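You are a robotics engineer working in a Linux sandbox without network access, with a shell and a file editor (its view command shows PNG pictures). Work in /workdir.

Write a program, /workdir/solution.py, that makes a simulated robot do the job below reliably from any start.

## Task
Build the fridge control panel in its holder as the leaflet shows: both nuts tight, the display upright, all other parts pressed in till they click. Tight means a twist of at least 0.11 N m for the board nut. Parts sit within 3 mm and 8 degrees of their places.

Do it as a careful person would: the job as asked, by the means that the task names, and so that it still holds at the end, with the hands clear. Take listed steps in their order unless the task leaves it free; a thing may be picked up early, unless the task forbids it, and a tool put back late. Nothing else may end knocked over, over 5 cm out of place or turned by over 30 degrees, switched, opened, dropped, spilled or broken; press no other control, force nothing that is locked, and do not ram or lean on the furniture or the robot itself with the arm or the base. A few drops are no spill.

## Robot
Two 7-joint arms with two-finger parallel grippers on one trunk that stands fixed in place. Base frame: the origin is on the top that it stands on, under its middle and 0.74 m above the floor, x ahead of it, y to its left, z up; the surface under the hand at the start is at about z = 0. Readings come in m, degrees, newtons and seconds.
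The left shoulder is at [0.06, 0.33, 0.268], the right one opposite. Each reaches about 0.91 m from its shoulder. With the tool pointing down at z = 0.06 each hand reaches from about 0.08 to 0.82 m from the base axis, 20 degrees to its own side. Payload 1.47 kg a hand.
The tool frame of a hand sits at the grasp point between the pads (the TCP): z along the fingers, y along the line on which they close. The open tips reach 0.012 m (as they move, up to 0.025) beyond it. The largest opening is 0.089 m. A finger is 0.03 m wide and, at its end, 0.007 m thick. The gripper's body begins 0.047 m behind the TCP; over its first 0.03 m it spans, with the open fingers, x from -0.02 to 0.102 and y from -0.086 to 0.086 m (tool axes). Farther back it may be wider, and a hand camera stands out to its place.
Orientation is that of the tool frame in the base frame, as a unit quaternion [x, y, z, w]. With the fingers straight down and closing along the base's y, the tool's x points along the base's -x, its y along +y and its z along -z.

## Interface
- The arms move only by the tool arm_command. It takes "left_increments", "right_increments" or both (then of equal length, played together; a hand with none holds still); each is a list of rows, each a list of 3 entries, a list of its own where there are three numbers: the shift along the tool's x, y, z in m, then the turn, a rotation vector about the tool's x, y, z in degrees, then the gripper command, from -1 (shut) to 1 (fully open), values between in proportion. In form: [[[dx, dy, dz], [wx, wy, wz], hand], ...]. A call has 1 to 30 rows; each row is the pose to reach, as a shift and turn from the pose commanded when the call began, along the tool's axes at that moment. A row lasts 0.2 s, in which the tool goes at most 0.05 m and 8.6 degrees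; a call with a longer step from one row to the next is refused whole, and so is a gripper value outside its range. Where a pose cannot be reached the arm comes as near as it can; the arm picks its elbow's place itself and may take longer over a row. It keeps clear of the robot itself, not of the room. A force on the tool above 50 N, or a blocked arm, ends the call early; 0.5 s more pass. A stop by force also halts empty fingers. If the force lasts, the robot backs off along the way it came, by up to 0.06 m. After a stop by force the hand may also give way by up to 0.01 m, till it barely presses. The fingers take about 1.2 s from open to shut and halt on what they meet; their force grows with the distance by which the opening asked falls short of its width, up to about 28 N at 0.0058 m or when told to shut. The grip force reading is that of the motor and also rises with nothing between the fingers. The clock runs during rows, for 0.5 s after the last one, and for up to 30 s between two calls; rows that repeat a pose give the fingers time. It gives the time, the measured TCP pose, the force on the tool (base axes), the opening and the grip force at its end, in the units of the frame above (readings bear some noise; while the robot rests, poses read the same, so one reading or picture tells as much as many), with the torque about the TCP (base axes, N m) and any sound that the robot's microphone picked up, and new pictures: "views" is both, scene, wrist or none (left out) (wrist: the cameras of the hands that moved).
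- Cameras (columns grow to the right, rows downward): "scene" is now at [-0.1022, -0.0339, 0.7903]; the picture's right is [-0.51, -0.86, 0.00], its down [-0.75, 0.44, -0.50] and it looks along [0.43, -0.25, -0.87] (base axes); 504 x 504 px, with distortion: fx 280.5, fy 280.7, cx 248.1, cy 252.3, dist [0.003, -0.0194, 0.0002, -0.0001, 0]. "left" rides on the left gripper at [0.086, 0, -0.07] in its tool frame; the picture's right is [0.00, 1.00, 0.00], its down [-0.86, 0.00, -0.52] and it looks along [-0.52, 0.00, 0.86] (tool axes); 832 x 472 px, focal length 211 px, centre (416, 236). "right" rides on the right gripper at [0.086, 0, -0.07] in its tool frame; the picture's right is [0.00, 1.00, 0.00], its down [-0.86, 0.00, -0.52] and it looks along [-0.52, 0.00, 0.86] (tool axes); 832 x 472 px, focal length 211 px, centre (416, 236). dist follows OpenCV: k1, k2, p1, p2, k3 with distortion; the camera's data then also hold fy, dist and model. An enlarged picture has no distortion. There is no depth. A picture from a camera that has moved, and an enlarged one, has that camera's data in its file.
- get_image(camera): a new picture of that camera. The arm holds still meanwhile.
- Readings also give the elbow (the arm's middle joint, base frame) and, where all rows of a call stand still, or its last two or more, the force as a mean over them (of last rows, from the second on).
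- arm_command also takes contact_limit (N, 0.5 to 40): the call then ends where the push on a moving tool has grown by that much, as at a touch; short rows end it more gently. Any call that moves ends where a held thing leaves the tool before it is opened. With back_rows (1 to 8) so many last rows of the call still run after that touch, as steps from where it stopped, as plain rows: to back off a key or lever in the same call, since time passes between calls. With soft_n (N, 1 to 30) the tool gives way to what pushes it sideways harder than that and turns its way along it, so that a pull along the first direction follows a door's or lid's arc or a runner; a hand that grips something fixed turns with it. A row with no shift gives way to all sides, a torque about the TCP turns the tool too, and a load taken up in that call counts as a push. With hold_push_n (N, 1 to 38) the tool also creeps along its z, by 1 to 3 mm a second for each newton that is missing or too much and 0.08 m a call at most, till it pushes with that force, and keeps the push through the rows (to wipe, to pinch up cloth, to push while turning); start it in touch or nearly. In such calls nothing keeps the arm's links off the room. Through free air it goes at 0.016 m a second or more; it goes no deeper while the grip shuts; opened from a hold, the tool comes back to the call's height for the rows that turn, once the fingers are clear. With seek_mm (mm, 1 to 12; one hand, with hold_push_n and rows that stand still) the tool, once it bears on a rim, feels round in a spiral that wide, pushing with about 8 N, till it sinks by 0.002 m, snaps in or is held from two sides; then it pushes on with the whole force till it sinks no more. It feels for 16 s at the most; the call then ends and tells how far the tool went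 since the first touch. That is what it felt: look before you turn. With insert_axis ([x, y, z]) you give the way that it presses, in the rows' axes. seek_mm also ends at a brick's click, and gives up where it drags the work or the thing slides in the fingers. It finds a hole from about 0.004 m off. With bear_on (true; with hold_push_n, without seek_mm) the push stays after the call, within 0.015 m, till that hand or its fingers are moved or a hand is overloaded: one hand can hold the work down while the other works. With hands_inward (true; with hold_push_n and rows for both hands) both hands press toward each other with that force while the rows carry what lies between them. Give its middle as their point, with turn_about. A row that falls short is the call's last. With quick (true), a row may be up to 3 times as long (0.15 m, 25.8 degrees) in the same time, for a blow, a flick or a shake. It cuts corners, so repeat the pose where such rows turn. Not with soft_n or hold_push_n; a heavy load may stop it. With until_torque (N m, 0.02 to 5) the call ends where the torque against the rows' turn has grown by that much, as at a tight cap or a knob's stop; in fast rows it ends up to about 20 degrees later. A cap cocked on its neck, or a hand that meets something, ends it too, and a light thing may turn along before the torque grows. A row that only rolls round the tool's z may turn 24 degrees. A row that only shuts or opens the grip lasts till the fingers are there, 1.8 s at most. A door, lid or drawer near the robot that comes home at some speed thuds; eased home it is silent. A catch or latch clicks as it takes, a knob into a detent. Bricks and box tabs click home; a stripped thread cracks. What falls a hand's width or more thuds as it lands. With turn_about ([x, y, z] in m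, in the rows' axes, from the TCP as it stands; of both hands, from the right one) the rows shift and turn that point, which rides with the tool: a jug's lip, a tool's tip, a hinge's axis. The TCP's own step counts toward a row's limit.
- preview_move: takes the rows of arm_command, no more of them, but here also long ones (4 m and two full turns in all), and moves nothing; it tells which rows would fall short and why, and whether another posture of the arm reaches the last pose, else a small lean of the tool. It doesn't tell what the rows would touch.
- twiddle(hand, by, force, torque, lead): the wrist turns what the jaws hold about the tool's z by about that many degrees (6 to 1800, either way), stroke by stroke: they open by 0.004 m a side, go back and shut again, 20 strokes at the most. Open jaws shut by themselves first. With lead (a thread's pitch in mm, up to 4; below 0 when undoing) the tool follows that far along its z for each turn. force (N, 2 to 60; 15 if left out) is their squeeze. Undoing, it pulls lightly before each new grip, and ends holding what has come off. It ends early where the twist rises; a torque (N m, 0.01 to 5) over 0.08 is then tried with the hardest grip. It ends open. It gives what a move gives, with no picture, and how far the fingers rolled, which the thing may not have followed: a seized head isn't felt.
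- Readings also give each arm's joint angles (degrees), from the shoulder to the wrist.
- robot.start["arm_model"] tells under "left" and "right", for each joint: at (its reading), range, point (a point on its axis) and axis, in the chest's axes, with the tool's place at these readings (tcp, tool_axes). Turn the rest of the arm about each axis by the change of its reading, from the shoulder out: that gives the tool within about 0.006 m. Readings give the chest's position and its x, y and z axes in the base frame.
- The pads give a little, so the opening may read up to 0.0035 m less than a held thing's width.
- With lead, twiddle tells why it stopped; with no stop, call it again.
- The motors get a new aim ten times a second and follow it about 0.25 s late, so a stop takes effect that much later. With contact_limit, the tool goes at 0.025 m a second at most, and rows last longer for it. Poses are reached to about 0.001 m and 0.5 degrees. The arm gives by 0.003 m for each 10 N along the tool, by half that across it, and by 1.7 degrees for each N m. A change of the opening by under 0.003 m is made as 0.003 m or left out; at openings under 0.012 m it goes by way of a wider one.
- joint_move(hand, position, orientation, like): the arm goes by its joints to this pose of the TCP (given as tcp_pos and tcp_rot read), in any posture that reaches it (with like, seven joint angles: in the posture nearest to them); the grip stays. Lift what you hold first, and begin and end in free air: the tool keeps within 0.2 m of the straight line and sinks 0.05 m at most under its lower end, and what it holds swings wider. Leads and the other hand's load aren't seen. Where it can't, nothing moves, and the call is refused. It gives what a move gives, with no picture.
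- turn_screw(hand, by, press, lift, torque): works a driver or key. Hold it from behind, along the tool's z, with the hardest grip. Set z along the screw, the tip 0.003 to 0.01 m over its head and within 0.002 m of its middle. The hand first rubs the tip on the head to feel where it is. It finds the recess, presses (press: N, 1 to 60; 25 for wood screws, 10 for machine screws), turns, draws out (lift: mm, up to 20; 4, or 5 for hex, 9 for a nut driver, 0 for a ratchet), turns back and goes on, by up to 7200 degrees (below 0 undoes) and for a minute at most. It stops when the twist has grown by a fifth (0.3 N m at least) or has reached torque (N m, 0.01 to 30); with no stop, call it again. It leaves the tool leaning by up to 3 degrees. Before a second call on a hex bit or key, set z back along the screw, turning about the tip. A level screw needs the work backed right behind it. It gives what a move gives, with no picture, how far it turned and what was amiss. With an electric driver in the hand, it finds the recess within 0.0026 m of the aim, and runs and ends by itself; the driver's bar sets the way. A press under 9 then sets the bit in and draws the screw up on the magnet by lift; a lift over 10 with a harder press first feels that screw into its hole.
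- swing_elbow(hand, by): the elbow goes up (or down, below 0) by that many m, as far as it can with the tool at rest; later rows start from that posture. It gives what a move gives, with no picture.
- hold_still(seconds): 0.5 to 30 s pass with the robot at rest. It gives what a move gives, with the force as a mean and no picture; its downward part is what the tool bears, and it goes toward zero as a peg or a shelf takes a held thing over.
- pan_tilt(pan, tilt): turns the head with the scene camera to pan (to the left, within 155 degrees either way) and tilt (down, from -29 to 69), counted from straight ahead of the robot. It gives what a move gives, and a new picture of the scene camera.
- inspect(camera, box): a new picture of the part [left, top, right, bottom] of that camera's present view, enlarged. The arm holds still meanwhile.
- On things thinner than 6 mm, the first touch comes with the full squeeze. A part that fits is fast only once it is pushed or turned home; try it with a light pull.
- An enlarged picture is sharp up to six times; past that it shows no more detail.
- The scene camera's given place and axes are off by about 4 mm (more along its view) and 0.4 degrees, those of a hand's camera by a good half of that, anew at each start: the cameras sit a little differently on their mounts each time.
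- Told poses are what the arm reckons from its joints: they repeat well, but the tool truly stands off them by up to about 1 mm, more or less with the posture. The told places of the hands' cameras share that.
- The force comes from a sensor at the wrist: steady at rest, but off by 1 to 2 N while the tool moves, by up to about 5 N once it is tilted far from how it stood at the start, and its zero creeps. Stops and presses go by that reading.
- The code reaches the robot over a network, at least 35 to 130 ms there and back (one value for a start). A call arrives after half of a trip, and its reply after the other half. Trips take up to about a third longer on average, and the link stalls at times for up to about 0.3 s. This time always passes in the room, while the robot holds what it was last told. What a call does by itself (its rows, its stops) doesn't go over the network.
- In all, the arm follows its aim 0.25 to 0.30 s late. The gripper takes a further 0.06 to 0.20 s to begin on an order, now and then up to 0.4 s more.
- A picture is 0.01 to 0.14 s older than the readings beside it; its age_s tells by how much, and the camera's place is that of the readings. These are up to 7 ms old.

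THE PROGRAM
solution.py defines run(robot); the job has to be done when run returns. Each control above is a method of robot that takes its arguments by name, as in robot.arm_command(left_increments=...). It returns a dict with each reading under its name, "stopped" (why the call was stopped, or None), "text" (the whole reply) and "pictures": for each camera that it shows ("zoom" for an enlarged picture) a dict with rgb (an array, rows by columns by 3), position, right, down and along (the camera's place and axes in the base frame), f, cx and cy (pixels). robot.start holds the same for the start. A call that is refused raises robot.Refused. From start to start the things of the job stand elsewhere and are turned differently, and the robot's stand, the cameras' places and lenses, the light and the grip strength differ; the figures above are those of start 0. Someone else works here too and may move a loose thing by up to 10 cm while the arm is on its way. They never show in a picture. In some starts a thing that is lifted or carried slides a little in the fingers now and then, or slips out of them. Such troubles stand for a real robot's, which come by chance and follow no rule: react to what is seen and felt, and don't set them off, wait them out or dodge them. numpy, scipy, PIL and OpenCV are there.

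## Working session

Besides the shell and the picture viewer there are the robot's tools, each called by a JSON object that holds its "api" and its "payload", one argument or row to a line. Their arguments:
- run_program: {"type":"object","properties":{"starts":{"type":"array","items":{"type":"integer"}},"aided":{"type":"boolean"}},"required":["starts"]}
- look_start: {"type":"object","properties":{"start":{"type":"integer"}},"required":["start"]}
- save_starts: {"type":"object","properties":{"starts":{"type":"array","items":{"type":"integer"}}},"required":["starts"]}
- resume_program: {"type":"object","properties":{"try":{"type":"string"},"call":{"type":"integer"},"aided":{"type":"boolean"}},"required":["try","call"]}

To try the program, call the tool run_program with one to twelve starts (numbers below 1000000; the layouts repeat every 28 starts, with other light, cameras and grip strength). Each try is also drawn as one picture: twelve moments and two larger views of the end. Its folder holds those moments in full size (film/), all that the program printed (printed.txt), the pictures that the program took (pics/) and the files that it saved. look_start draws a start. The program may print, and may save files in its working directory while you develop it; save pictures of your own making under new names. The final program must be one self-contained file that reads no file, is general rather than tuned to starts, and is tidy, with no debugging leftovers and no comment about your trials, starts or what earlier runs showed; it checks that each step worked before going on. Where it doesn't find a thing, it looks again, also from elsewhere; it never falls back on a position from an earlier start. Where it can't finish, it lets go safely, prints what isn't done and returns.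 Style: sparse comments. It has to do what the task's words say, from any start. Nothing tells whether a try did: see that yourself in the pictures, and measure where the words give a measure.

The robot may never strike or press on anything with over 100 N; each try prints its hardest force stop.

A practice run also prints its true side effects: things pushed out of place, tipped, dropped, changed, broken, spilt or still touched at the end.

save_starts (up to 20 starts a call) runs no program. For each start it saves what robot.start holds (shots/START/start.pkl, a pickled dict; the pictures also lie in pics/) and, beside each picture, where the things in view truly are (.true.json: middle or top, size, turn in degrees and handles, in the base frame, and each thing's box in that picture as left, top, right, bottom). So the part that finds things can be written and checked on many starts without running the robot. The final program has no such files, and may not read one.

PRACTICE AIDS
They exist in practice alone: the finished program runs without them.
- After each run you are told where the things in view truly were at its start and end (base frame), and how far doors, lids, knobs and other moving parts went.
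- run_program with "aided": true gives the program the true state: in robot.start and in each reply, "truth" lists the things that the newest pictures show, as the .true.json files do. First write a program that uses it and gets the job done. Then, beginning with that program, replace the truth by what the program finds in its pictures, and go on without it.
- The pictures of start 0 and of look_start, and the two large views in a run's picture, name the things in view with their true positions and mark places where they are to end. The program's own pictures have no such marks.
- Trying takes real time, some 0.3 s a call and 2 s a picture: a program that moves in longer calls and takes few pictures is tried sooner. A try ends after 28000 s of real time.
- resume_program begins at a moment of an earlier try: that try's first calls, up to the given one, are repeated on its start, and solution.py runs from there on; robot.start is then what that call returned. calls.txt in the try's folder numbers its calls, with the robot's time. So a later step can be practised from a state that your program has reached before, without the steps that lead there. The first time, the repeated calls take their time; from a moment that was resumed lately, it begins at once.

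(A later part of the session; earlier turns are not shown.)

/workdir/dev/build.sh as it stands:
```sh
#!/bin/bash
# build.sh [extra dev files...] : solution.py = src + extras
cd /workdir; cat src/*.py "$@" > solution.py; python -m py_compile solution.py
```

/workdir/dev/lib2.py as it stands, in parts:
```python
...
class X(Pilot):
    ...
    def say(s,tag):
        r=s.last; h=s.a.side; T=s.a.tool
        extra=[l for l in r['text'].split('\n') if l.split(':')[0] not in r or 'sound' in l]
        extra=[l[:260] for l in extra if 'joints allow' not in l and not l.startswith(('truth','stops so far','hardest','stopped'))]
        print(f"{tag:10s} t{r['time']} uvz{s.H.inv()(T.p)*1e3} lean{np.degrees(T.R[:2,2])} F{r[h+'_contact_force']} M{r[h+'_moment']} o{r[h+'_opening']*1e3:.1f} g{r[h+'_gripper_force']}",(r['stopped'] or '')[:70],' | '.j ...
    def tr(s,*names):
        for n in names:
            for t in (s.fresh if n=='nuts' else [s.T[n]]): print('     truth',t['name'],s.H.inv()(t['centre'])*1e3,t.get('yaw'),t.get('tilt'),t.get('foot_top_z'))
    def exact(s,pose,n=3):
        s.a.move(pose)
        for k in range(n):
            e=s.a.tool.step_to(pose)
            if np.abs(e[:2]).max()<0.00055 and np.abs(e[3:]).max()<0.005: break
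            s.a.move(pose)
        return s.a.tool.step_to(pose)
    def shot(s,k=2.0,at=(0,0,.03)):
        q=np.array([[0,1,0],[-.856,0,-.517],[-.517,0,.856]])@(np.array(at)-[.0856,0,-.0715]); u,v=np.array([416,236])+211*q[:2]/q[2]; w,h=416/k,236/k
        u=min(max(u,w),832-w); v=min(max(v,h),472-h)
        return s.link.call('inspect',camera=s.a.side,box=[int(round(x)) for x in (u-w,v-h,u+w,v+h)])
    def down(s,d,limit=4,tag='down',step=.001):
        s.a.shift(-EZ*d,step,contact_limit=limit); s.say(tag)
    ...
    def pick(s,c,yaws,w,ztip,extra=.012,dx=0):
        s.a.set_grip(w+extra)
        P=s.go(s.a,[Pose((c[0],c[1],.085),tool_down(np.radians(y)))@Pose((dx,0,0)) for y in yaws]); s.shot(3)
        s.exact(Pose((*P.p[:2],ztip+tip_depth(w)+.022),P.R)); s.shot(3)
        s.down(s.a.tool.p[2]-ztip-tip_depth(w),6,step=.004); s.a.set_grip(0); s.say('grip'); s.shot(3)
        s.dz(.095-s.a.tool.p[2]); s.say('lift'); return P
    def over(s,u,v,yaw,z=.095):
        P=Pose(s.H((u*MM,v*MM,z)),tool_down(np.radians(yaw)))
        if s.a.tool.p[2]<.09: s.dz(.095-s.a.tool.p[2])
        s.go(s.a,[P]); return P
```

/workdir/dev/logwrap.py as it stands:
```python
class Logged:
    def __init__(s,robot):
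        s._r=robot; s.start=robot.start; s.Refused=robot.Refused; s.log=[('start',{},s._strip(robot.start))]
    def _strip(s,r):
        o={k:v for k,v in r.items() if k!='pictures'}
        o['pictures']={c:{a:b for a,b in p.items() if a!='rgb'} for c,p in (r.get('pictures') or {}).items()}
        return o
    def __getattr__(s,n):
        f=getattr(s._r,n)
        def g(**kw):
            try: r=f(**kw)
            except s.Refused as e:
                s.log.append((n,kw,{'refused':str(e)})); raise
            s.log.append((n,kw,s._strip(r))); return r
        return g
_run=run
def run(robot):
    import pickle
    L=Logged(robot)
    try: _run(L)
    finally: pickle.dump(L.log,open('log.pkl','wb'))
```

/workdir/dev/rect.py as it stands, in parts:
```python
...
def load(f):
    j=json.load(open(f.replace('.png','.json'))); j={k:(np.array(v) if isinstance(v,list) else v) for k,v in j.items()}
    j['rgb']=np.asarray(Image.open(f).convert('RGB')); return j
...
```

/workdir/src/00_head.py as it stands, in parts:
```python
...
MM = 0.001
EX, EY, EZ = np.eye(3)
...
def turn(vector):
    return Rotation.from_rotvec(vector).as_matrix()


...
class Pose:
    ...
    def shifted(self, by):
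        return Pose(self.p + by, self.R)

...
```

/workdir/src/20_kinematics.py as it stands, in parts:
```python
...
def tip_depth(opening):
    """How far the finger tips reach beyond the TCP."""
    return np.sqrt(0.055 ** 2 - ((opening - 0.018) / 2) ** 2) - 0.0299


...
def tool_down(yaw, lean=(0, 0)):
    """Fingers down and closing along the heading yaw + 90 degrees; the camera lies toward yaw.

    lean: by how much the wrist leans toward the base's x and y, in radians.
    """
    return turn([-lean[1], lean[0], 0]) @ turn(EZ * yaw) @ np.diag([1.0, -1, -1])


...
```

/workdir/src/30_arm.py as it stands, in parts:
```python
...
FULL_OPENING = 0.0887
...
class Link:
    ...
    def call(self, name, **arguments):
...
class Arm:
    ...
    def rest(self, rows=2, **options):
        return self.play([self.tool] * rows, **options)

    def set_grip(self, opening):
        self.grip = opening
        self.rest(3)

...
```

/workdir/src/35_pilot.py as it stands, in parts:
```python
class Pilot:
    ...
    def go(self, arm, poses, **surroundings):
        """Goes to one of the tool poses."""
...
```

```bash
cd /workdir; cat runs/014_start6/printed.txt | cut -c1-260; ls runs/014_start6/pics | head -80
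```

```text
down       t43.1 uvz[273.5  97.2  32.8] lean[-0.1 -0. ] F[-0.1, -0.2, 0.1] M[0.03, -0.02, 0.0] o28.1 g0.2  
grip       t44.9 uvz[273.5  97.2  32.8] lean[-0.1  0. ] F[-0.3, -0.1, 0.3] M[0.01, -0.04, 0.0] o15.7 g27.1  
lift       t46.9 uvz[273.5  97.2  95.1] lean[0. 0.] F[-0.2, -0.2, -0.1] M[0.03, -0.03, 0.0] o15.7 g28.1  
     truth buzzer [-33.  -1.  70.] -14.0 0 [0.062, 0.079]
     truth circuit board [ 1.  0. 39.] -90.0 0 [0.026, 0.052]
[-0.3 -0.1 -0.2  0.  -2.8  2.8]
     truth buzzer [-32.   0.  45.] -15.0 0 [0.036, 0.053]
in         t53.2 uvz[-30.6   0.7  63.5] lean[-0.2  0. ] F[-0.2, -0.2, 0.4] M[0.04, -0.02, 0.0] o15.7 g28.4 stopped in row 8 (right hand): the force on the tool changed by as muc 
     truth buzzer [-32.   0.  39.] -15.0 0 [0.031, 0.048]
hold8      t55.0 uvz[-30.9   1.8  63.5] lean[ 0.2 -0. ] F[-0.9, -1.6, 8.4] M[0.03, 0.01, 0.0] o15.7 g28.0  
     truth buzzer [-32.   1.  39.] -15.0 0 [0.03, 0.047]
hold14     t56.9 uvz[-31.    1.8  62.2] lean[0. 0.] F[-3.3, -2.9, 15.1] M[-0.02, 0.09, 0.0] o15.7 g28.5  
     truth buzzer [-32.   1.  38.] -15.0 0 [0.029, 0.046]
     truth buzzer [-32.   1.  38.] -15.0 0 [0.029, 0.046]
touch      t68.2 uvz[-31.    0.   70.8] lean[ 0. -0.] F[0.1, -0.2, 0.3] M[0.01, 0.0, 0.0] o0.0 g23.1 stopped in row 7 (right hand): the force on the tool changed by as muc 
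push10     t70.0 uvz[-31.8   0.5  70.7] lean[0.2 0. ] F[-1.6, -2.2, 11.1] M[-0.02, 0.03, -0.01] o0.0 g21.7  
push20     t71.8 uvz[-31.9   0.6  70.6] lean[ 0.  -0.2] F[-5.1, -4.4, 20.7] M[-0.11, 0.12, -0.01] o0.0 g22.2  
push30     t73.5 uvz[-32.2   1.1  70.7] lean[ 0. -0.] F[-8.4, -5.4, 30.0] M[-0.1, 0.22, -0.01] o0.0 g21.8  
push36     t75.3 uvz[-32.3   1.2  70.7] lean[-0.1 -0.1] F[-10.8, -6.9, 36.3] M[-0.19, 0.27, 0.0] o0.0 g21.9  
     truth buzzer [-33.   1.  38.] -15.0 0 [0.029, 0.046]
down       t85.2 uvz[-283.4  -14.    33.4] lean[-0.2  0.2] F[-0.2, -0.2, 0.3] M[0.02, -0.03, 0.0] o32.0 g0.0  
grip       t86.8 uvz[-283.4  -14.1   33.5] lean[-0.2  0.3] F[-0.3, -0.1, 0.3] M[0.01, -0.03, 0.0] o20.0 g27.9  
lift       t88.9 uvz[-283.3  -14.1   94.7] lean[-0.3 -0. ] F[-0.3, -0.2, -0.1] M[0.02, -0.05, 0.0] o20.0 g27.9  
     truth relay [-59.   0.  71.] -90.0 1 [0.062, 0.08]
     truth circuit board [-1.  1. 39.] -90.0 0 [0.026, 0.052]
[-0.3  0.2  0.3 -0.   2.8 -1.4]
     truth relay [-59.   0.  44.] -90.0 0 [0.035, 0.053]
in         t94.9 uvz[-61.2   0.2  67.9] lean[0.2 0. ] F[-0.3, -0.2, 0.4] M[0.02, -0.01, 0.0] o20.0 g27.8 stopped in row 4 (right hand): the force on the tool changed by as muc 
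     truth relay [-60.   0.  43.] -90.0 0 [0.034, 0.052]
hold8      t96.7 uvz[-61.7   0.8  67.6] lean[0. 0.] F[-1.7, -0.5, 7.7] M[-0.07, 0.11, -0.01] o20.0 g28.3  
     truth relay [-61.   0.  43.] -90.0 0 [0.034, 0.052]
hold14     t98.6 uvz[-61.9   0.9  67.5] lean[-0.2 -0.2] F[-2.0, -3.4, 13.9] M[-0.21, 0.09, -0.01] o20.0 g28.0  
     truth relay [-61.   1.  43.] -90.0 1 [0.034, 0.052]
     truth relay [-62.   2.  40.] -90.0 18 [0.029, 0.052]
touch      t109.1 uvz[-60.5   0.9  76.1] lean[0. 0.] F[-0.1, 0.0, 0.4] M[0.01, -0.03, 0.0] o0.0 g21.8 stopped in row 3 (right hand): the force on the tool changed by as muc 
push10     t110.9 uvz[-61.5   1.   75.9] lean[ 0. -0.] F[-2.9, -2.2, 10.7] M[-0.1, 0.03, -0.04] o0.0 g22.1  
push20     t112.7 uvz[-61.6   1.2  75.8] lean[-0.1 -0.1] F[-6.3, -5.2, 19.9] M[-0.21, 0.11, -0.04] o0.0 g22.2  
push30     t114.5 uvz[-61.7   1.3  75.7] lean[-0.1 -0.2] F[-7.9, -8.9, 28.6] M[-0.34, 0.15, -0.03] o0.0 g22.0  
push36     t116.3 uvz[-61.8   1.4  75.6] lean[-0.1 -0.4] F[-11.8, -11.4, 37.7] M[-0.44, 0.25, -0.07] o0.0 g21.4  
     truth relay [-63.   1.  40.] -92.0 0 [0.031, 0.049]
down       t131.5 uvz[-165.1  -97.4   32.9] lean[-0.5 -0.2] F[-0.2, 0.0, 0.1] M[-0.01, -0.04, 0.0] o36.0 g0.0  
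grip       t133.3 uvz[-165.1  -97.4   32.9] lean[-0.5 -0.2] F[-0.1, -0.1, 0.1] M[0.0, -0.03, 0.01] o23.9 g27.7  
lift       t135.4 uvz[-165.2  -97.9   94.9] lean[-0.3 -0. ] F[0.1, -0.2, -0.1] M[0.02, 0.0, -0.01] o23.9 g28.1  
     truth number display [13. -1. 70.] -90.0 1 [0.061, 0.079]
     truth circuit board [-1.  1. 39.] -90.0 0 [0.026, 0.052]
[-0.2  0.5 -0.6 -4.2  1.4  0. ]
     truth number display [13. -1. 45.] -90.0 1 [0.035, 0.054]
in         t145.2 uvz[13.1  0.1 67.8] lean[0.1 0.2] F[0.0, -0.1, 0.6] M[0.01, -0.01, 0.0] o23.9 g27.8 stopped in row 4 (right hand): the force on the tool changed by as muc 
     truth number display [13.  0. 43.] -90.0 1 [0.034, 0.053]
hold8      t147.1 uvz[12.7  1.1 63.8] lean[0.2 0.1] F[-2.4, -1.4, 8.4] M[-0.06, -0.01, -0.01] o23.9 g28.2  
     truth number display [12.  0. 39.] -90.0 0 [0.03, 0.049]
hold14     t148.9 uvz[12.4  1.4 63.8] lean[0.3 0.2] F[-3.4, -1.8, 13.8] M[-0.11, 0.02, 0.0] o23.9 g27.6  
     truth number display [12.  1. 39.] -90.0 0 [0.03, 0.049]
     truth number display [12.  1. 40.] -90.0 0 [0.031, 0.049]
touch      t159.8 uvz[12.4  0.3 73.3] lean[ 0.1 -0.2] F[-0.5, -0.3, 0.5] M[0.03, -0.07, -0.01] o0.0 g22.0 stopped in row 5 (right hand): the force on the tool changed by as muc 
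push10     t161.6 uvz[11.7  1.8 73.2] lean[ 0.3 -0.2] F[-1.7, -0.2, 9.5] M[0.05, 0.01, 0.01] o0.0 g22.0  
push20     t163.4 uvz[11.4  2.1 73.1] lean[ 0.3 -0.2] F[-6.0, -2.5, 20.7] M[-0.02, 0.13, 0.06] o0.0 g21.9  
push30     t165.2 uvz[11.7  1.8 72.1] lean[ 0.2 -0.2] F[-9.7, -4.7, 29.8] M[-0.04, 0.23, -0.01] o0.0 g21.6  
push36     t167.0 uvz[11.6  1.9 72.1] lean[ 0.1 -0.2] F[-12.2, -6.1, 36.0] M[-0.09, 0.3, 0.0] o0.0 g21.5  
     truth number display [12.  1. 38.] -90.0 0 [0.029, 0.047]
down       t178.0 uvz[-160.5   84.3   40.6] lean[-0.1  0.3] F[0.0, -0.1, 0.6] M[0.0, -0.06, -0.01] o18.0 g0.0 stopped in row 6 (right hand): the force on the tool changed by as muc 
grip       t180.1 uvz[-161.4   83.7   43.2] lean[-0.3  0. ] F[-0.2, -0.1, 1.7] M[0.0, -0.01, 0.0] o0.0 g22.6 stopped in row 3 (right hand): the held thing left the tool; the comma 
lift       t182.0 uvz[-162.2   83.9   94.7] lean[-0.2 -0.1] F[-0.2, -0.2, 0.0] M[0.02, -0.04, -0.02] o0.0 g23.0  
     truth fuse [-163.   83.   15.] -96.0 64 [0.011, 0.019]
[ 0.   0.  -1.   1.4 -4.2  0. ]
     truth fuse [-163.   83.   15.] -96.0 64 [0.011, 0.019]
in         t187.0 uvz[-97.6   0.7  63.8] lean[-0.2 -0.1] F[-0.5, -0.4, 0.5] M[0.03, -0.06, 0.0] o0.0 g22.9 stopped in row 9 (right hand): the force on the tool changed by as muc 
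     truth fuse [-163.   83.   15.] -96.0 64 [0.011, 0.019]
open       t188.6 uvz[-96.8   0.1  64.5] lean[-0.1  0.1] F[-1.2, 0.6, 2.3] M[0.07, -0.06, 0.0] o16.0 g0.0  
     truth fuse [-163.   83.   15.] -96.0 64 [0.011, 0.019]
touch      t195.4 uvz[-97.2   0.8  63.8] lean[-0.2 -0.2] F[-0.3, 0.0, 0.7] M[0.0, -0.04, -0.01] o0.0 g22.8 stopped in row 11 (right hand): the force on the tool changed by as mu 
push10     t197.2 uvz[-97.4   1.1  63.4] lean[-0.1 -0.1] F[-3.6, -1.9, 11.1] M[-0.01, 0.05, 0.0] o0.0 g21.6  
push20     t199.0 uvz[-97.4   1.1  63.3] lean[-0.2 -0.2] F[-6.7, -5.0, 20.2] M[-0.08, 0.15, -0.03] o0.0 g22.0  
push30     t200.8 uvz[-97.5   0.7  63.3] lean[-0.3 -0.2] F[-9.7, -8.4, 29.4] M[-0.13, 0.24, -0.02] o0.0 g21.8  
push36     t202.6 uvz[-97.6   0.6  63.2] lean[-0.1 -0.4] F[-11.9, -11.2, 36.0] M[-0.1, 0.31, 0.0] o0.0 g22.2  
     truth fuse [-163.   83.   15.] -96.0 64 [0.011, 0.019]
036_zoom.json
036_zoom.png
043_zoom.json
043_zoom.png
045_zoom.json
045_zoom.png
049_zoom.json
049_zoom.png
053_zoom.json
053_zoom.png
056_zoom.json
056_zoom.png
057_zoom.json
057_zoom.png
059_zoom.json
059_zoom.png
061_zoom.json
061_zoom.png
064_zoom.json
064_zoom.png
068_zoom.json
068_zoom.png
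083_zoom.json
083_zoom.png
089_zoom.json
089_zoom.png
091_zoom.json
091_zoom.png
095_zoom.json
095_zoom.png
101_zoom.json
101_zoom.png
103_zoom.json
103_zoom.png
104_zoom.json
104_zoom.png
106_zoom.json
106_zoom.png
109_zoom.json
109_zoom.png
111_zoom.json
111_zoom.png
116_zoom.json
116_zoom.png
130_zoom.json
130_zoom.png
135_zoom.json
135_zoom.png
141_zoom.json
141_zoom.png
144_zoom.json
144_zoom.png
151_zoom.json
151_zoom.png
153_zoom.json
153_zoom.png
154_zoom.json
154_zoom.png
157_zoom.json
157_zoom.png
159_zoom.json
159_zoom.png
161_zoom.json
161_zoom.png
166_zoom.json
166_zoom.png
179_zoom.json
179_zoom.png
185_zoom.json
185_zoom.png
188_zoom.json
188_zoom.png
191_zoom.json
191_zoom.png
195_zoom.json
195_zoom.png
197_zoom.json
197_zoom.png
198_zoom.json
198_zoom.png
```

```bash
cd /workdir; cat dev/logs.py; python - <<'E'
import pickle
L=pickle.load(open('runs/014_start6/log.pkl','rb'))
for i,(n,k,r) in enumerate(L):
    t=r.get('text','')
    if 'click' in t or 'sound' in t: print(i,n,[l for l in t.split('\n') if 'click' in l or 'sound' in l])
for i,(n,k,r) in enumerate(L):
    if k.get('hold_push_n')==36: print(i); print('\n'.join(l[:400] for l in r['text'].split('\n'))); print(r.keys()); break
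E
```

```text
import pickle,glob,json,numpy as np,os
from PIL import Image
def loadlog(d,rgb=True):
    log=pickle.load(open(d+'/log.pkl','rb'))
    js=sorted(glob.glob(d+'/pics/*.json')); js=[j for j in js if 'true' not in j]
    meta=[(j,json.load(open(j))) for j in js]; used=set()
    last=None
    for n,kw,r in log:
        if 'right_tcp_pos' in r: last=r
        for c,p in r.get('pictures',{}).items():
            for j,m in meta:
                if j not in used and j.endswith('_'+c+'.json') and abs(m.get('age_s',0)-p.get('age_s',0))<1e-6 and ('position' not in m or np.allclose(m['position'],p['position'])):
                    used.add(j); p['file']=j[:-5]+'.png'; p['reading']=last; p['hand']=kw.get('camera',c)
                    if rgb: p['rgb']=np.asarray(Image.open(p['file']).convert('RGB'))
                    break
    return log
def pics(d,rgb=True):
    return [p for n,kw,r in loadlog(d,rgb) for p in r.get('pictures',{}).values() if 'file' in p]
38
time: 75.3
left_tcp_pos: [0.3312, 0.3294, 0.4214]
left_tcp_rot: [0.0, 1.0, 0.0, 0.0]
left_contact_force: [-0.2, -0.1, 0.0]
left_mean force: [-0.24, 0.03, 0.0]
left_moment: [0.02, -0.02, 0.0]
left_opening: 0.0887
left_gripper_force: 0.0
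left_joint angles: [30.8, -38.9, -17.4, 116.3, -11.0, 101.1, -165.0]
left_elbow: [-0.0569, 0.4179, 0.528]
right_tcp_pos: [0.3162, -0.1327, 0.0707]
right_tcp_rot: [0.708, -0.706, 0.0, 0.001]
right_contact_force: [-10.8, -6.9, 36.3]
right_mean force: [-10.88, -6.99, 36.05]
right_moment: [-0.19, 0.27, 0.0]
right_opening: 0.0
right_gripper_force: 21.9
right_joint angles: [-25.3, -23.0, 67.7, 156.1, 35.4, 38.8, 101.5]
right_elbow: [-0.0059, -0.2451, 0.5452]
right joints allow a turn about the tool's z of: [90.0, -300.0]
chest position: [-0.0001, -0.0002, 0.268]
chest axes: [[1.0, 0.0, 0.0004], [0.0, 1.0, -0.0002], [-0.0004, 0.0002, 1.0]]
head pan, tilt: [-23.6, 62.3]
dict_keys(['stopped', 'text', 'time', 'left_tcp_pos', 'left_tcp_rot', 'left_contact_force', 'left_mean force', 'left_moment', 'left_opening', 'left_gripper_force', 'left_joint angles', 'left_elbow', 'right_tcp_pos', 'right_tcp_rot', 'right_contact_force', 'right_mean force', 'right_moment', 'right_opening', 'right_gripper_force', 'right_joint angles', 'right_elbow', "right joints allow a turn about the tool's z of", 'chest position', 'chest axes', 'head pan, tilt', 'truth', 'pictures'])
```

```bash
cd /workdir; cat dev/sheet.py; cd runs/014_start6/pics; python /workdir/dev/sheet.py /tmp/s.png 3 0.6 053_zoom.png 056_zoom.png 057_zoom.png 059_zoom.png 064_zoom.png 068_zoom.png 083_zoom.png 103_zoom.png 104_zoom.png 106_zoom.png 116_zoom.png 130_zoom.png
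```

```text
import sys
from PIL import Image, ImageDraw
import numpy as np
def sheet(files,out,cols=2,scale=1.0,rot=False,gain=True):
    ims=[]
    for f in files:
        im=Image.open(f).convert('RGB')
        if rot: im=im.rotate(180)
        if gain:
            a=np.asarray(im).astype(float); a=255*(a/255)**0.7; im=Image.fromarray(a.clip(0,255).astype('uint8'))
        im=im.resize((int(im.width*scale),int(im.height*scale)),Image.LANCZOS)
        ImageDraw.Draw(im).text((4,4),'/'.join(f.split('/')[-3::2]),fill='yellow'); ims.append(im)
    w=max(i.width for i in ims); h=max(i.height for i in ims)
    S=Image.new('RGB',(w*cols,h*((len(ims)+cols-1)//cols)))
    for k,i in enumerate(ims): S.paste(i,(k%cols*w,k//cols*h))
    S.save(out)
if __name__=='__main__':
    a=sys.argv[1:]; rot='-r' in a; a=[x for x in a if x!='-r']
    sheet(a[3:],a[0],int(a[1]),float(a[2]),rot)
```

View /tmp/s.png

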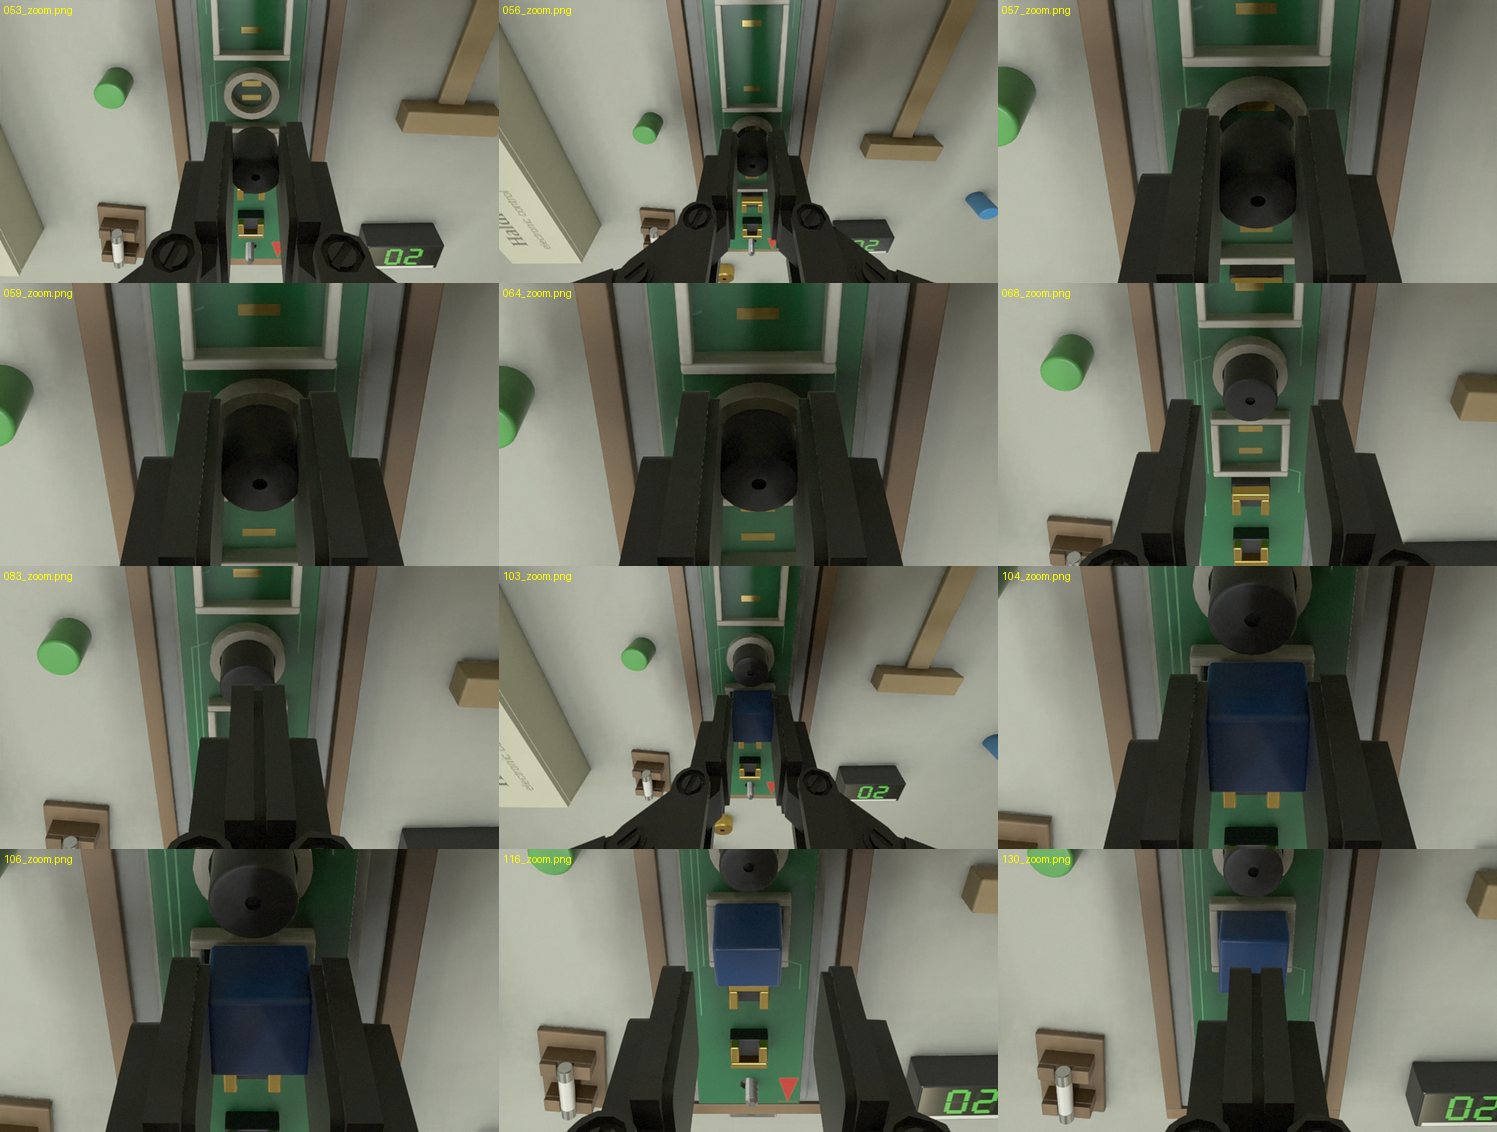

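```bash
cd /workdir; python - <<'E'
import pickle
L=pickle.load(open('runs/014_start6/log.pkl','rb'))
seen=set()
for i,(n,k,r) in enumerate(L):
    for l in r.get('text','').split('\n'):
        key=l.split(':')[0][:40]
        if key not in seen: seen.add(key); print(i,n,l[:500])
print()
for i,(n,k,r) in enumerate(L):
    if k.get('hold_push_n'): print(i,k['hold_push_n'],r['stopped'],set(r)-set(L[38][2]), len(r['text']))
E
cat runs/014_start6/calls.txt | head -60 | tail -32 | cut -c1-200; ls runs/014_start6
```

```text
0 start 1.00 times; it has an f, cx and cy of its own
1 arm_command time: 34.5
1 arm_command left_tcp_pos: [0.3314, 0.3293, 0.4213]
1 arm_command left_tcp_rot: [0.0, 1.0, 0.0, 0.0]
1 arm_command left_contact_force: [-0.2, -0.2, 0.1]
1 arm_command left_mean force: [-0.2, 0.1, 0.03]
1 arm_command left_moment: [0.03, -0.02, 0.0]
1 arm_command left_opening: 0.0887
1 arm_command left_gripper_force: 0.2
1 arm_command left_joint angles: [30.8, -38.9, -17.4, 116.3, -11.0, 101.1, -165.0]
1 arm_command left_elbow: [-0.0571, 0.4181, 0.528]
1 arm_command right_tcp_pos: [0.3146, -0.1301, 0.098]
1 arm_command right_tcp_rot: [0.708, -0.706, 0.001, -0.001]
1 arm_command right_contact_force: [-0.1, -0.2, 0.1]
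1 arm_command right_mean force: [-0.16, -0.24, 0.15]
1 arm_command right_moment: [0.02, -0.02, 0.0]
1 arm_command right_opening: 0.0281
1 arm_command right_gripper_force: 0.0
1 arm_command right_joint angles: [29.2, -15.6, 9.4, 156.8, 3.9, 38.4, 125.1]
1 arm_command right_elbow: [0.0308, -0.3371, 0.5639]
1 arm_command right joints allow a turn about the tool's z of: [90.0, -350.0]
1 arm_command chest position: [-0.0, -0.0002, 0.268]
1 arm_command chest axes: [[1.0, 0.0, 0.0], [0.0, 1.0, 0.0], [0.0, 0.0, 1.0]]
1 arm_command head pan, tilt: [-23.6, 62.3]
6 inspect 2.99 times; it has an f, cx and cy of its own
17 inspect 2.00 times; it has an f, cx and cy of its own
18 inspect 4.97 times; it has an f, cx and cy of its own
19 arm_command stopped in row 8 (right hand): the force on the tool changed by as much as was asked; the commanded pose now lies on the row's line, as far along as the tool got
23 arm_command heard: snap
28 inspect 4.00 times; it has an f, cx and cy of its own
34 arm_command stopped in row 7 (right hand): the force on the tool changed by as much as was asked; the commanded pose now lies on the row's line, as far along as the tool got
59 arm_command stopped in row 4 (right hand): the force on the tool changed by as much as was asked; the commanded pose now lies on the row's line, as far along as the tool got
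74 arm_command stopped in row 3 (right hand): the force on the tool changed by as much as was asked; the commanded pose now lies on the row's line, as far along as the tool got
117 arm_command stopped in row 5 (right hand): the force on the tool changed by as much as was asked; the commanded pose now lies on the row's line, as far along as the tool got
132 arm_command stopped in row 6 (right hand): the force on the tool changed by as much as was asked; the commanded pose now lies on the row's line, as far along as the tool got
141 arm_command stopped in row 9 (right hand): the force on the tool changed by as much as was asked; the commanded pose now lies on the row's line, as far along as the tool got
148 arm_command stopped in row 11 (right hand): the force on the tool changed by as much as was asked; the commanded pose now lies on the row's line, as far along as the tool got

21 8 None set() 895
23 14 None {'heard'} 913
35 10 None set() 900
36 20 None set() 906
37 30 None set() 902
38 36 None set() 906
61 8 None set() 889
63 14 None set() 904
75 10 None set() 890
76 20 None set() 904
77 30 None set() 911
78 36 None set() 914
104 8 None set() 906
106 14 None set() 908
118 10 None set() 900
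119 20 None set() 903
120 30 None {'heard'} 918
121 36 None set() 908
149 10 None set() 892
150 20 None set() 897
151 30 None set() 909
152 36 None set() 907
29 32.9 s inspect
30 34.5 s arm_command
31 36.0 s joint_move
32 37.4 s joint_move
33 38.8 s joint_move
34 40.1 s joint_move
35 40.2 s inspect
36 41.2 s arm_command
37 41.2 s inspect
38 43.1 s arm_command
39 44.9 s arm_command
40 44.9 s inspect
41 46.9 s arm_command
42 48.4 s joint_move
43 49.8 s joint_move
44 49.9 s inspect
45 50.9 s arm_command
46 50.9 s inspect
47 51.0 s inspect
48 53.2 s arm_command
49 53.2 s inspect
50 55.0 s arm_command
51 55.1 s inspect
52 56.9 s arm_command
53 56.9 s inspect
54 57.7 s arm_command
55 59.8 s arm_command
56 61.2 s arm_command
57 61.2 s inspect
58 63.0 s arm_command
59 63.8 s arm_command
60 64.6 s arm_command
calls.txt
film
film.png
log.pkl
pics
printed.txt
solution.py
```

```bash
cd /workdir/runs/014_start6/pics; ls | tail -32 | grep png | tr '\n' ' '; python /workdir/dev/sheet.py /tmp/s.png 2 0.9 ../../005_start0/pics/016_zoom.png 185_zoom.png 188_zoom.png 191_zoom.png 195_zoom.png 197_zoom.png
```

```text
153_zoom.png 154_zoom.png 157_zoom.png 159_zoom.png 161_zoom.png 166_zoom.png 179_zoom.png 185_zoom.png 188_zoom.png 191_zoom.png 195_zoom.png 197_zoom.png 198_zoom.png 200_zoom.png 203_zoom.png 214_zoom.png 
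```

View /tmp/s.png

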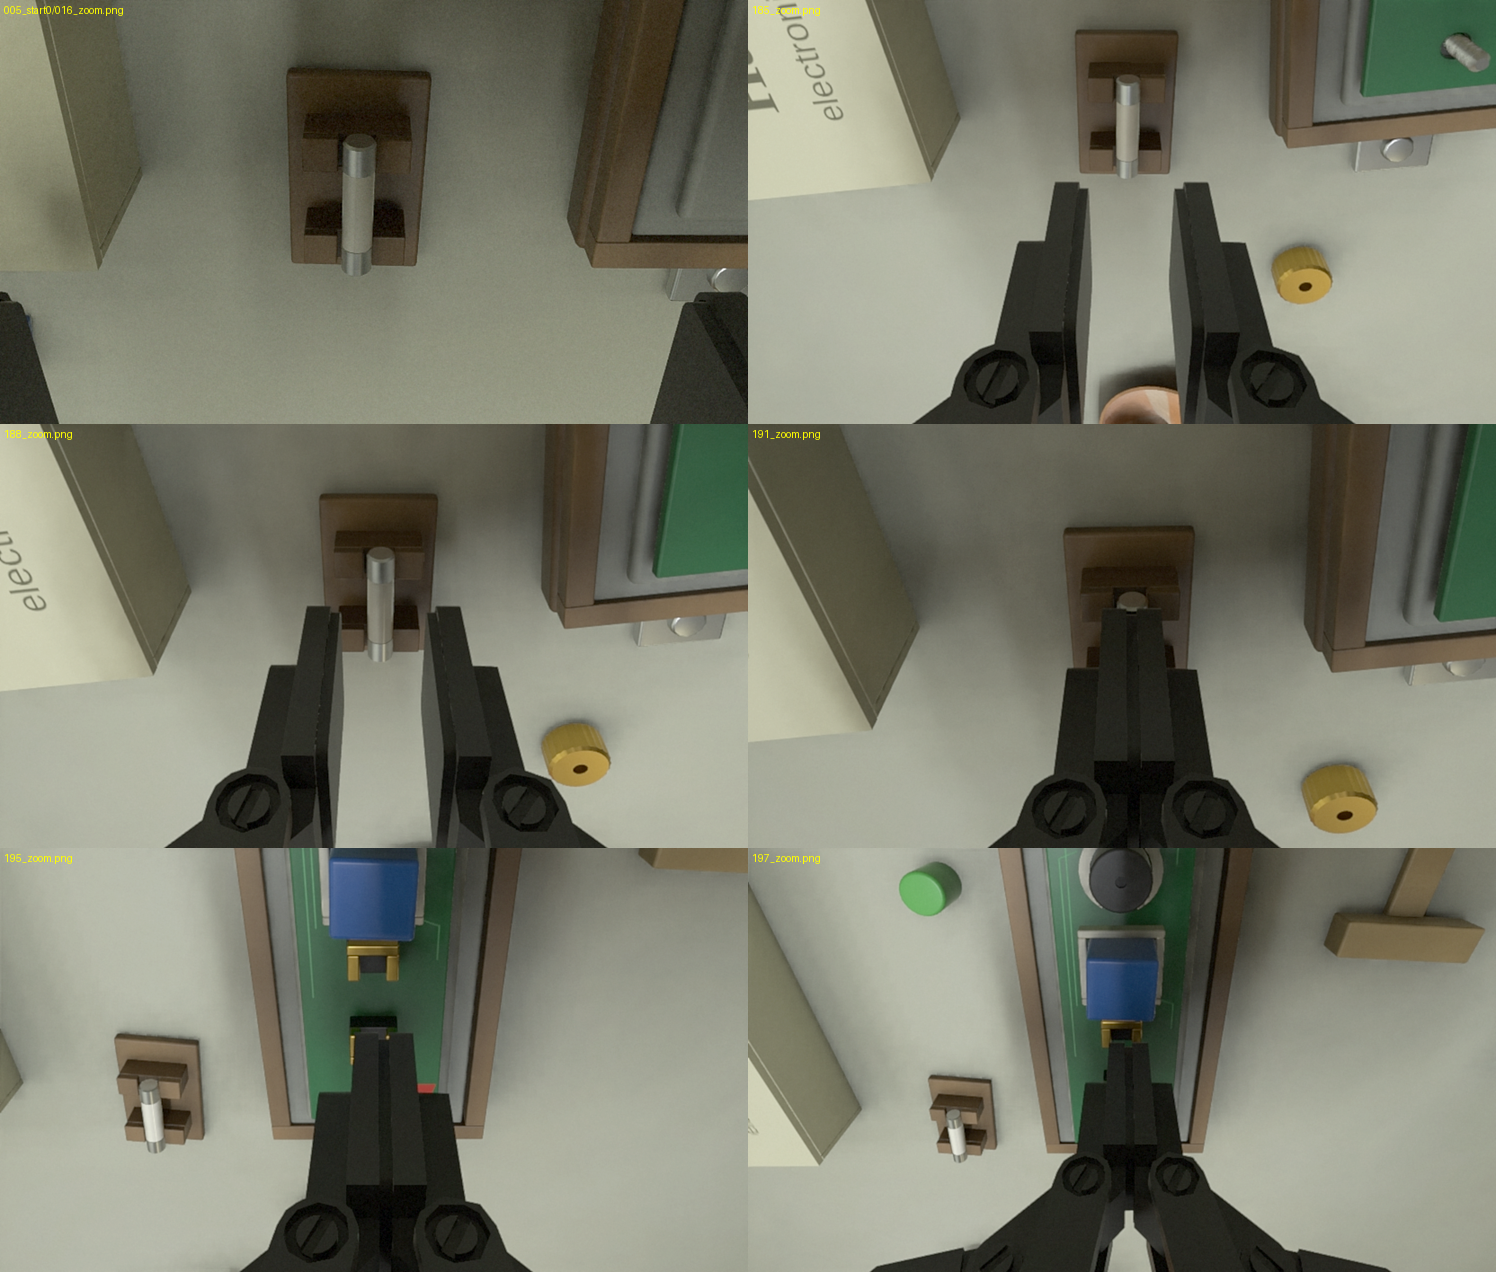

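```bash
cd /workdir
cat dev/e6.py; tail -5 runs/012_start6/calls.txt; tail -12 runs/012_start6/printed.txt | cut -c1-200
```

```text
def run(robot):
    b=X(robot,-.165); a=b.a; L=b.left
    P=b.over(-138,0,-90)
    b.exact(Pose((*P.p[:2],.046+tip_depth(.02)),P.R))
    b.down(.015,3,'nut on'); b.tr('nuts')
    z0=a.tool.p[2]
    def roll(deg,**k): 
        T=a.tool; n=int(abs(deg)/20)+1
        return a.play([Pose(T.p,turn(-EZ*np.radians(deg)*i/n)@T.R) for i in range(1,n+1)],**k)
    roll(18); tot=18
    for k in range(110):
        a.grip=.026; T=a.tool
        z=z0-min(tot/360*.0008,.0065)
        a.play([T,Pose((*P.p[:2],z),P.R),Pose((*P.p[:2],z),turn(EZ*np.radians(18))@P.R)][:1]+[Pose((*P.p[:2],z),turn(EZ*np.radians(x))@P.R) for x in (-10.5,-3.5,3.5,11,18)]) if 0 else None
        a.rest(1); roll(-36)
        if abs(a.tool.p[2]-z)>.0007: a.shift(EZ*(z-a.tool.p[2]))
        a.grip=0; T=a.tool
        r=a.play([T,T]+[Pose(T.p,turn(-EZ*np.radians(12*i))@T.R) for i in (1,2,3)],until_torque=0.08); tot+=36
        if k%6==0 or r['stopped']: b.say(f'{tot}'); b.shot(4); b.fresh=b.fresh[:1]; b.tr('nuts')
        if r['stopped']: break
    b.tr('circuit board')
    for k in range(8):
        a.rest(3); b.say('hold'); roll(1.0); 
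    b.shot(4); b.tr('nuts')
260 334.8 s arm_command
261 335.6 s arm_command
262 336.8 s arm_command
263 337.6 s arm_command
264 337.6 s inspect
     truth board nut [-138.   -1.   34.] -175.0 0 [0.029, 0.04]
     truth circuit board [ 1. -1. 39.] -90.0 0 [0.026, 0.052]
hold       t322.7 uvz[-138.     0.6   56.7] lean[-1.3  1.5] F[-0.3, -0.4, 0.3] M[0.0, -0.1, 0.03] o19.6 g28.0  
hold       t324.7 uvz[-138.     0.6   56.7] lean[-1.1  1.6] F[-0.5, -0.1, 0.1] M[0.0, -0.1, 0.03] o19.6 g28.0  
hold       t326.7 uvz[-138.     0.6   56.7] lean[-1.   1.6] F[-0.3, 0.0, 0.2] M[-0.02, -0.09, 0.02] o19.6 g27.7  
hold       t328.8 uvz[-138.     0.8   56.9] lean[-1.1  1.8] F[-0.3, 0.1, 0.0] M[-0.01, -0.11, 0.05] o19.3 g27.9  
hold       t330.8 uvz[-138.     0.8   56.8] lean[-0.9  1.7] F[-0.2, 0.0, 0.0] M[-0.02, -0.12, 0.04] o19.3 g28.3  
hold       t332.8 uvz[-138.     0.8   56.8] lean[-0.8  1.6] F[-0.4, -0.3, 0.1] M[0.02, -0.12, 0.03] o19.3 g27.6  
hold       t334.8 uvz[-138.1    1.    56.9] lean[-1.1  1.5] F[-0.2, -0.2, 0.1] M[-0.01, -0.1, 0.03] o19.3 g27.7  
hold       t336.8 uvz[-138.1    1.    56.8] lean[-1.   1.5] F[-0.1, 0.0, 0.0] M[-0.01, -0.12, 0.05] o19.3 g28.6  
     truth board nut [-138.    0.   34.] 177.0 0 [0.029, 0.04]
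     truth board nut [89. 82.  6.] 67.0 0 [0.0, 0.011]
```

```bash
cd /workdir; sed -i "s/or 'sound' in l/or 'heard' in l/" dev/lib2.py; cat >> dev/lib2.py <<'E'
    def raw(s,rows,**k):
        return s.link.call('arm_command',**{s.a.side+'_increments':[[[0,0,z],[0,0,d],2*g/FULL_OPENING-1] for z,d,g in rows]},**k)
    def press(b,u,v,top,yaw,forces=(10,20,30,37)):
        a=b.a; a.set_grip(0); P=Pose(b.H((u*MM,v*MM,top+tip_depth(0)+.006)),tool_down(np.radians(yaw))); b.exact(P)
        b.down(.012,3,'touch')
        for f in forces:
            r=a.rest(6,hold_push_n=f); b.say(f'push{f}')
            if r.get('heard'): break
        b.dz(.03)
E
cat > dev/e8.py <<'E'

def run(robot):
    b=X(robot,-.165); a=b.a
    b.over(-63,2,-90); b.press(-63,2,.049,-90); b.shot(4); b.tr('relay','circuit board','fuse'); b.dz(.02)
    # fuse, leaning toward the camera
    a.set_grip(.016); lean=np.radians(25)
    def grasp(c,yaw,dip):
        R=tool_down(yaw)@turn(-EY*lean)
        corner=np.array([.015,0,tip_depth(.006)])
        low=min([corner,corner*[-1,1,1]],key=lambda k:(R@k)[2])
        ax=np.array([np.cos(yaw),np.sin(yaw),0])
        return Pose(np.array(c)-EZ*dip-R@low+ax*0.002*np.sign(low[0]),R)
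    G=grasp((.398,-.002,.015),np.radians(-96),.0035); print('R',G.R)
    b.go(a,[G.shifted(EZ*.05)]); b.shot(3); b.exact(G.shifted(EZ*.012)); b.shot(4)
    b.down(.012,4,'down',.002); b.shot(4); a.set_grip(0); b.say('grip'); b.shot(4); b.dz(.06); b.say('lift'); b.shot(4); b.tr('fuse')
    G=grasp(b.H((-.099,.002,.036)),np.radians(-90),.0035)
    b.go(a,[G.shifted(EZ*.04)]); b.shot(3); b.exact(G.shifted(EZ*.012)); b.shot(2); b.shot(5); b.tr('fuse')
    b.down(.016,3,'in'); b.shot(5); b.tr('fuse')
    a.set_grip(.014); b.say('open'); b.dz(.035); b.shot(4); b.tr('fuse')
    b.over(-99,2,0); b.press(-99,2,.042,0); b.shot(4); b.tr('fuse'); b.dz(.02)
    # far nut
    b.pick((.397,-.254),[-90,90,0,180],.02,.003); P=b.over(137,1,-90); b.shot(3)
    b.exact(Pose((*P.p[:2],.046+tip_depth(.02)),P.R)); b.shot(2); b.shot(5); b.tr('nuts','panel back plate')
    b.down(.015,3,'nut on'); b.shot(4); b.tr('nuts')
    b.raw([(0,24,0),(0,48,0),(0,48,0)]); tot=48; sunk=0; o=.026
    for k in range(30):
        dz=.001 if tot/360*.0008>sunk+.0005 and sunk<.0055 else 0; sunk+=dz
        r=b.raw([(0,0,o)]+[(dz,-24*i,o) for i in (1,2,3,4,4)]+[(dz,-96,0)]+[(dz,-96+24*i,0) for i in (1,2,3,4,4,4)],until_torque=.1); tot+=96
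        b.say(f'{tot}')
        if k%4==0 or r['stopped']: b.shot(4); b.tr('nuts')
        if r['stopped']: break
    for k in range(6):
        b.raw([(0,3,0)]*4); b.say('more')
    b.shot(4); b.tr('nuts')
E
dev/build.sh dev/model_const.py dev/lib2.py dev/e8.py dev/logwrap.py; tail -2 runs/014_start6/calls.txt
```

```text
182 204.0 s arm_command
183 204.1 s inspect
```

{"api": "resume_program", "payload": {
  "try": "014_start6",
  "call": 183,
  "aided": true
}}

```text
start 6: the program ran to its end; ended at 385 s after 106 calls; force stops 0; side effects: fp nut2 is still touched; picture: runs/015_start6/film.png
truly, at the start (base frame, m): circuit board middle [0.206, -0.202, 0.025], turned -93.0 degrees; board nut middle [0.343, 0.073, 0.006], turned -178.0 degrees; board nut middle [0.397, -0.254, 0.006], turned 67.0 degrees; fuse middle [0.399, -0.004, 0.015], turned -97.0 degrees; relay middle [0.301, 0.118, 0.009], turned -88.0 degrees; buzzer middle [0.413, -0.438, 0.009], turned -105.0 degrees; number display middle [0.217, 0.0, 0.009], turned -179.0 degrees; panel cover middle [0.48, -0.165, 0.017], turned -90.0 degrees; orange key cap middle [0.279, -0.449, 0.008], turned -87.0 degrees; blue key cap middle [0.127, -0.041, 0.008], turned -81.0 degrees; green key cap middle [0.382, -0.121, 0.008], turned 115.0 degrees; fuse rest middle [0.399, -0.004, 0.007], turned -97.0 degrees; panel back plate middle [0.315, -0.165, 0.026], turned -90.0 degrees; board rest middle [0.206, -0.202, 0.006], turned -93.0 degrees; leaflet middle [0.646, -0.198, 0.133], turned -85.0 degrees; dishcloth middle [0.391, 0.224, 0.016], its own corners [[0.37, 0.206, 0.001], [0.388, 0.119, 0.009], [0.335, 0.232, 0.035], [0.481, 0.317, 0.001]], 32% lying open
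truly, at the end (base frame, m): circuit board middle [0.316, -0.164, 0.039], turned -90.0 degrees; board nut middle [0.343, 0.073, 0.006], turned -178.0 degrees; board nut middle [0.315, -0.302, 0.034], turned -33.0 degrees; fuse middle [0.316, -0.065, 0.038], turned -90.0 degrees; relay middle [0.158, -0.199, 0.01], turned -10.0 degrees; buzzer middle [0.316, -0.132, 0.039], turned 92.0 degrees; number display middle [0.316, -0.176, 0.038], turned -90.0 degrees; panel cover middle [0.48, -0.165, 0.017], turned -90.0 degrees; orange key cap middle [0.279, -0.449, 0.008], turned -87.0 degrees; blue key cap middle [0.127, -0.041, 0.008], turned -81.0 degrees; green key cap middle [0.382, -0.121, 0.008], turned 115.0 degrees; panel back plate middle [0.315, -0.164, 0.026], turned -90.0 degrees; board rest middle [0.205, -0.202, 0.006], turned -93.0 degrees; fuse rest middle [0.398, -0.004, 0.007], turned -97.0 degrees; leaflet middle [0.646, -0.198, 0.133], turned -85.0 degrees; scouring block middle [0.265, 0.346, 0.039], turned 0.0 degrees
] F[-0.4, 0.2, 0.0] M[-0.04, -0.08, -0.04] o19.3 g27.9  
1296       t337.7 uvz[137.6   0.6  57.9] lean[0.2 0.2] F[-0.3, 0.2, 0.3] M[-0.04, -0.09, -0.04] o19.6 g28.3  
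     truth board nut [-238.   28.    6.] -178.0 0 [0.0, 0.011]
     truth board nut [138.   0.  36.] 122.0 0 [0.031, 0.042]
1392       t341.9 uvz[137.9   0.1  57.8] lean[0.2 0.3] F[0.1, -1.6, -0.1] M[-0.08, -0.11, -0.05] o20.0 g27.9  
1488       t346.1 uvz[137.7   0.4  57.6] lean[0.1 0.3] F[0.4, -0.1, 0.0] M[0.02, -0.02, -0.05] o19.3 g28.0  
1584       t350.4 uvz[137.5   0.5  57.6] lean[0.1 0.1] F[0.1, -0.3, -0.1] M[0.03, -0.02, -0.05] o19.6 g28.5  
1680       t354.5 uvz[137.8   0.8  57.3] lean[0.1 0.1] F[-0.7, 0.1, -0.2] M[-0.07, -0.11, -0.05] o20.0 g28.0  
     truth board nut [-238.   28.    6.] -178.0 0 [0.0, 0.011]
     truth board nut [137.   0.  36.] 98.0 0 [0.03, 0.041]
1776       t359.4 uvz[137.5   0.5  57. ] lean[0.3 0.2] F[-0.1, -0.1, 0.2] M[-0.01, -0.02, -0.05] o19.3 g27.9  
1872       t363.9 uvz[137.4   0.6  56.7] lean[-0.   0.1] F[-0.6, 0.4, 0.0] M[-0.08, -0.01, -0.05] o19.6 g28.2  
1968       t367.9 uvz[137.4   0.6  56.6] lean[0.  0.3] F[-0.5, 0.5, -0.1] M[-0.15, -0.11, -0.05] o20.0 g28.1  
2064       t372.1 uvz[137.6   0.3  57.2] lean[-0.   0.1] F[-0.3, -0.1, 0.0] M[0.02, -0.05, -0.04] o19.3 g28.0  
     truth board nut [-238.   28.    6.] -178.0 0 [0.0, 0.011]
     truth board nut [137.   0.  35.] 75.0 0 [0.029, 0.04]
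2160       t376.3 uvz[137.7   1.2  55.7] lean[0.1 0.4] F[-0.2, -0.3, -0.1] M[-0.03, -0.07, -0.06] o19.6 g27.7 stopped in row 13 (right hand): the torque grew by the amount asked; t 
     truth board nut [-238.   28.    6.] -178.0 0 [0.0, 0.011]
     truth board nut [137.   0.  34.] -21.0 0 [0.029, 0.04]
more       t377.8 uvz[137.6   1.1  55.7] lean[0.  0.3] F[-0.4, 0.0, -0.2] M[-0.06, -0.05, 0.01] o19.6 g27.9  
more       t379.2 uvz[137.6   1.   55.7] lean[0.1 0.1] F[-0.5, 0.4, 0.6] M[-0.05, -0.02, 0.08] o19.6 g27.8  
more       t380.6 uvz[137.6   0.9  55.7] lean[0. 0.] F[-0.5, -0.1, 0.5] M[-0.1, -0.02, 0.05] o19.6 g27.9  
more       t382.0 uvz[137.6   0.9  55.7] lean[0. 0.] F[-0.5, 0.2, 0.5] M[-0.08, -0.02, 0.04] o19.6 g28.2  
more       t383.4 uvz[137.5   1.   55.8] lean[0.1 0. ] F[0.2, 0.3, -0.2] M[0.08, -0.04, 0.06] o19.6 g28.1  
more       t384.8 uvz[137.5   1.1  55.8] lean[ 0.1 -0.1] F[0.2, 0.0, 0.1] M[-0.1, -0.06, 0.06] o20.0 g28.1  
     truth board nut [-238.   28.    6.] -178.0 0 [0.0, 0.011]
     truth board nut [137.   0.  34.] -33.0 0 [0.029, 0.04]
```

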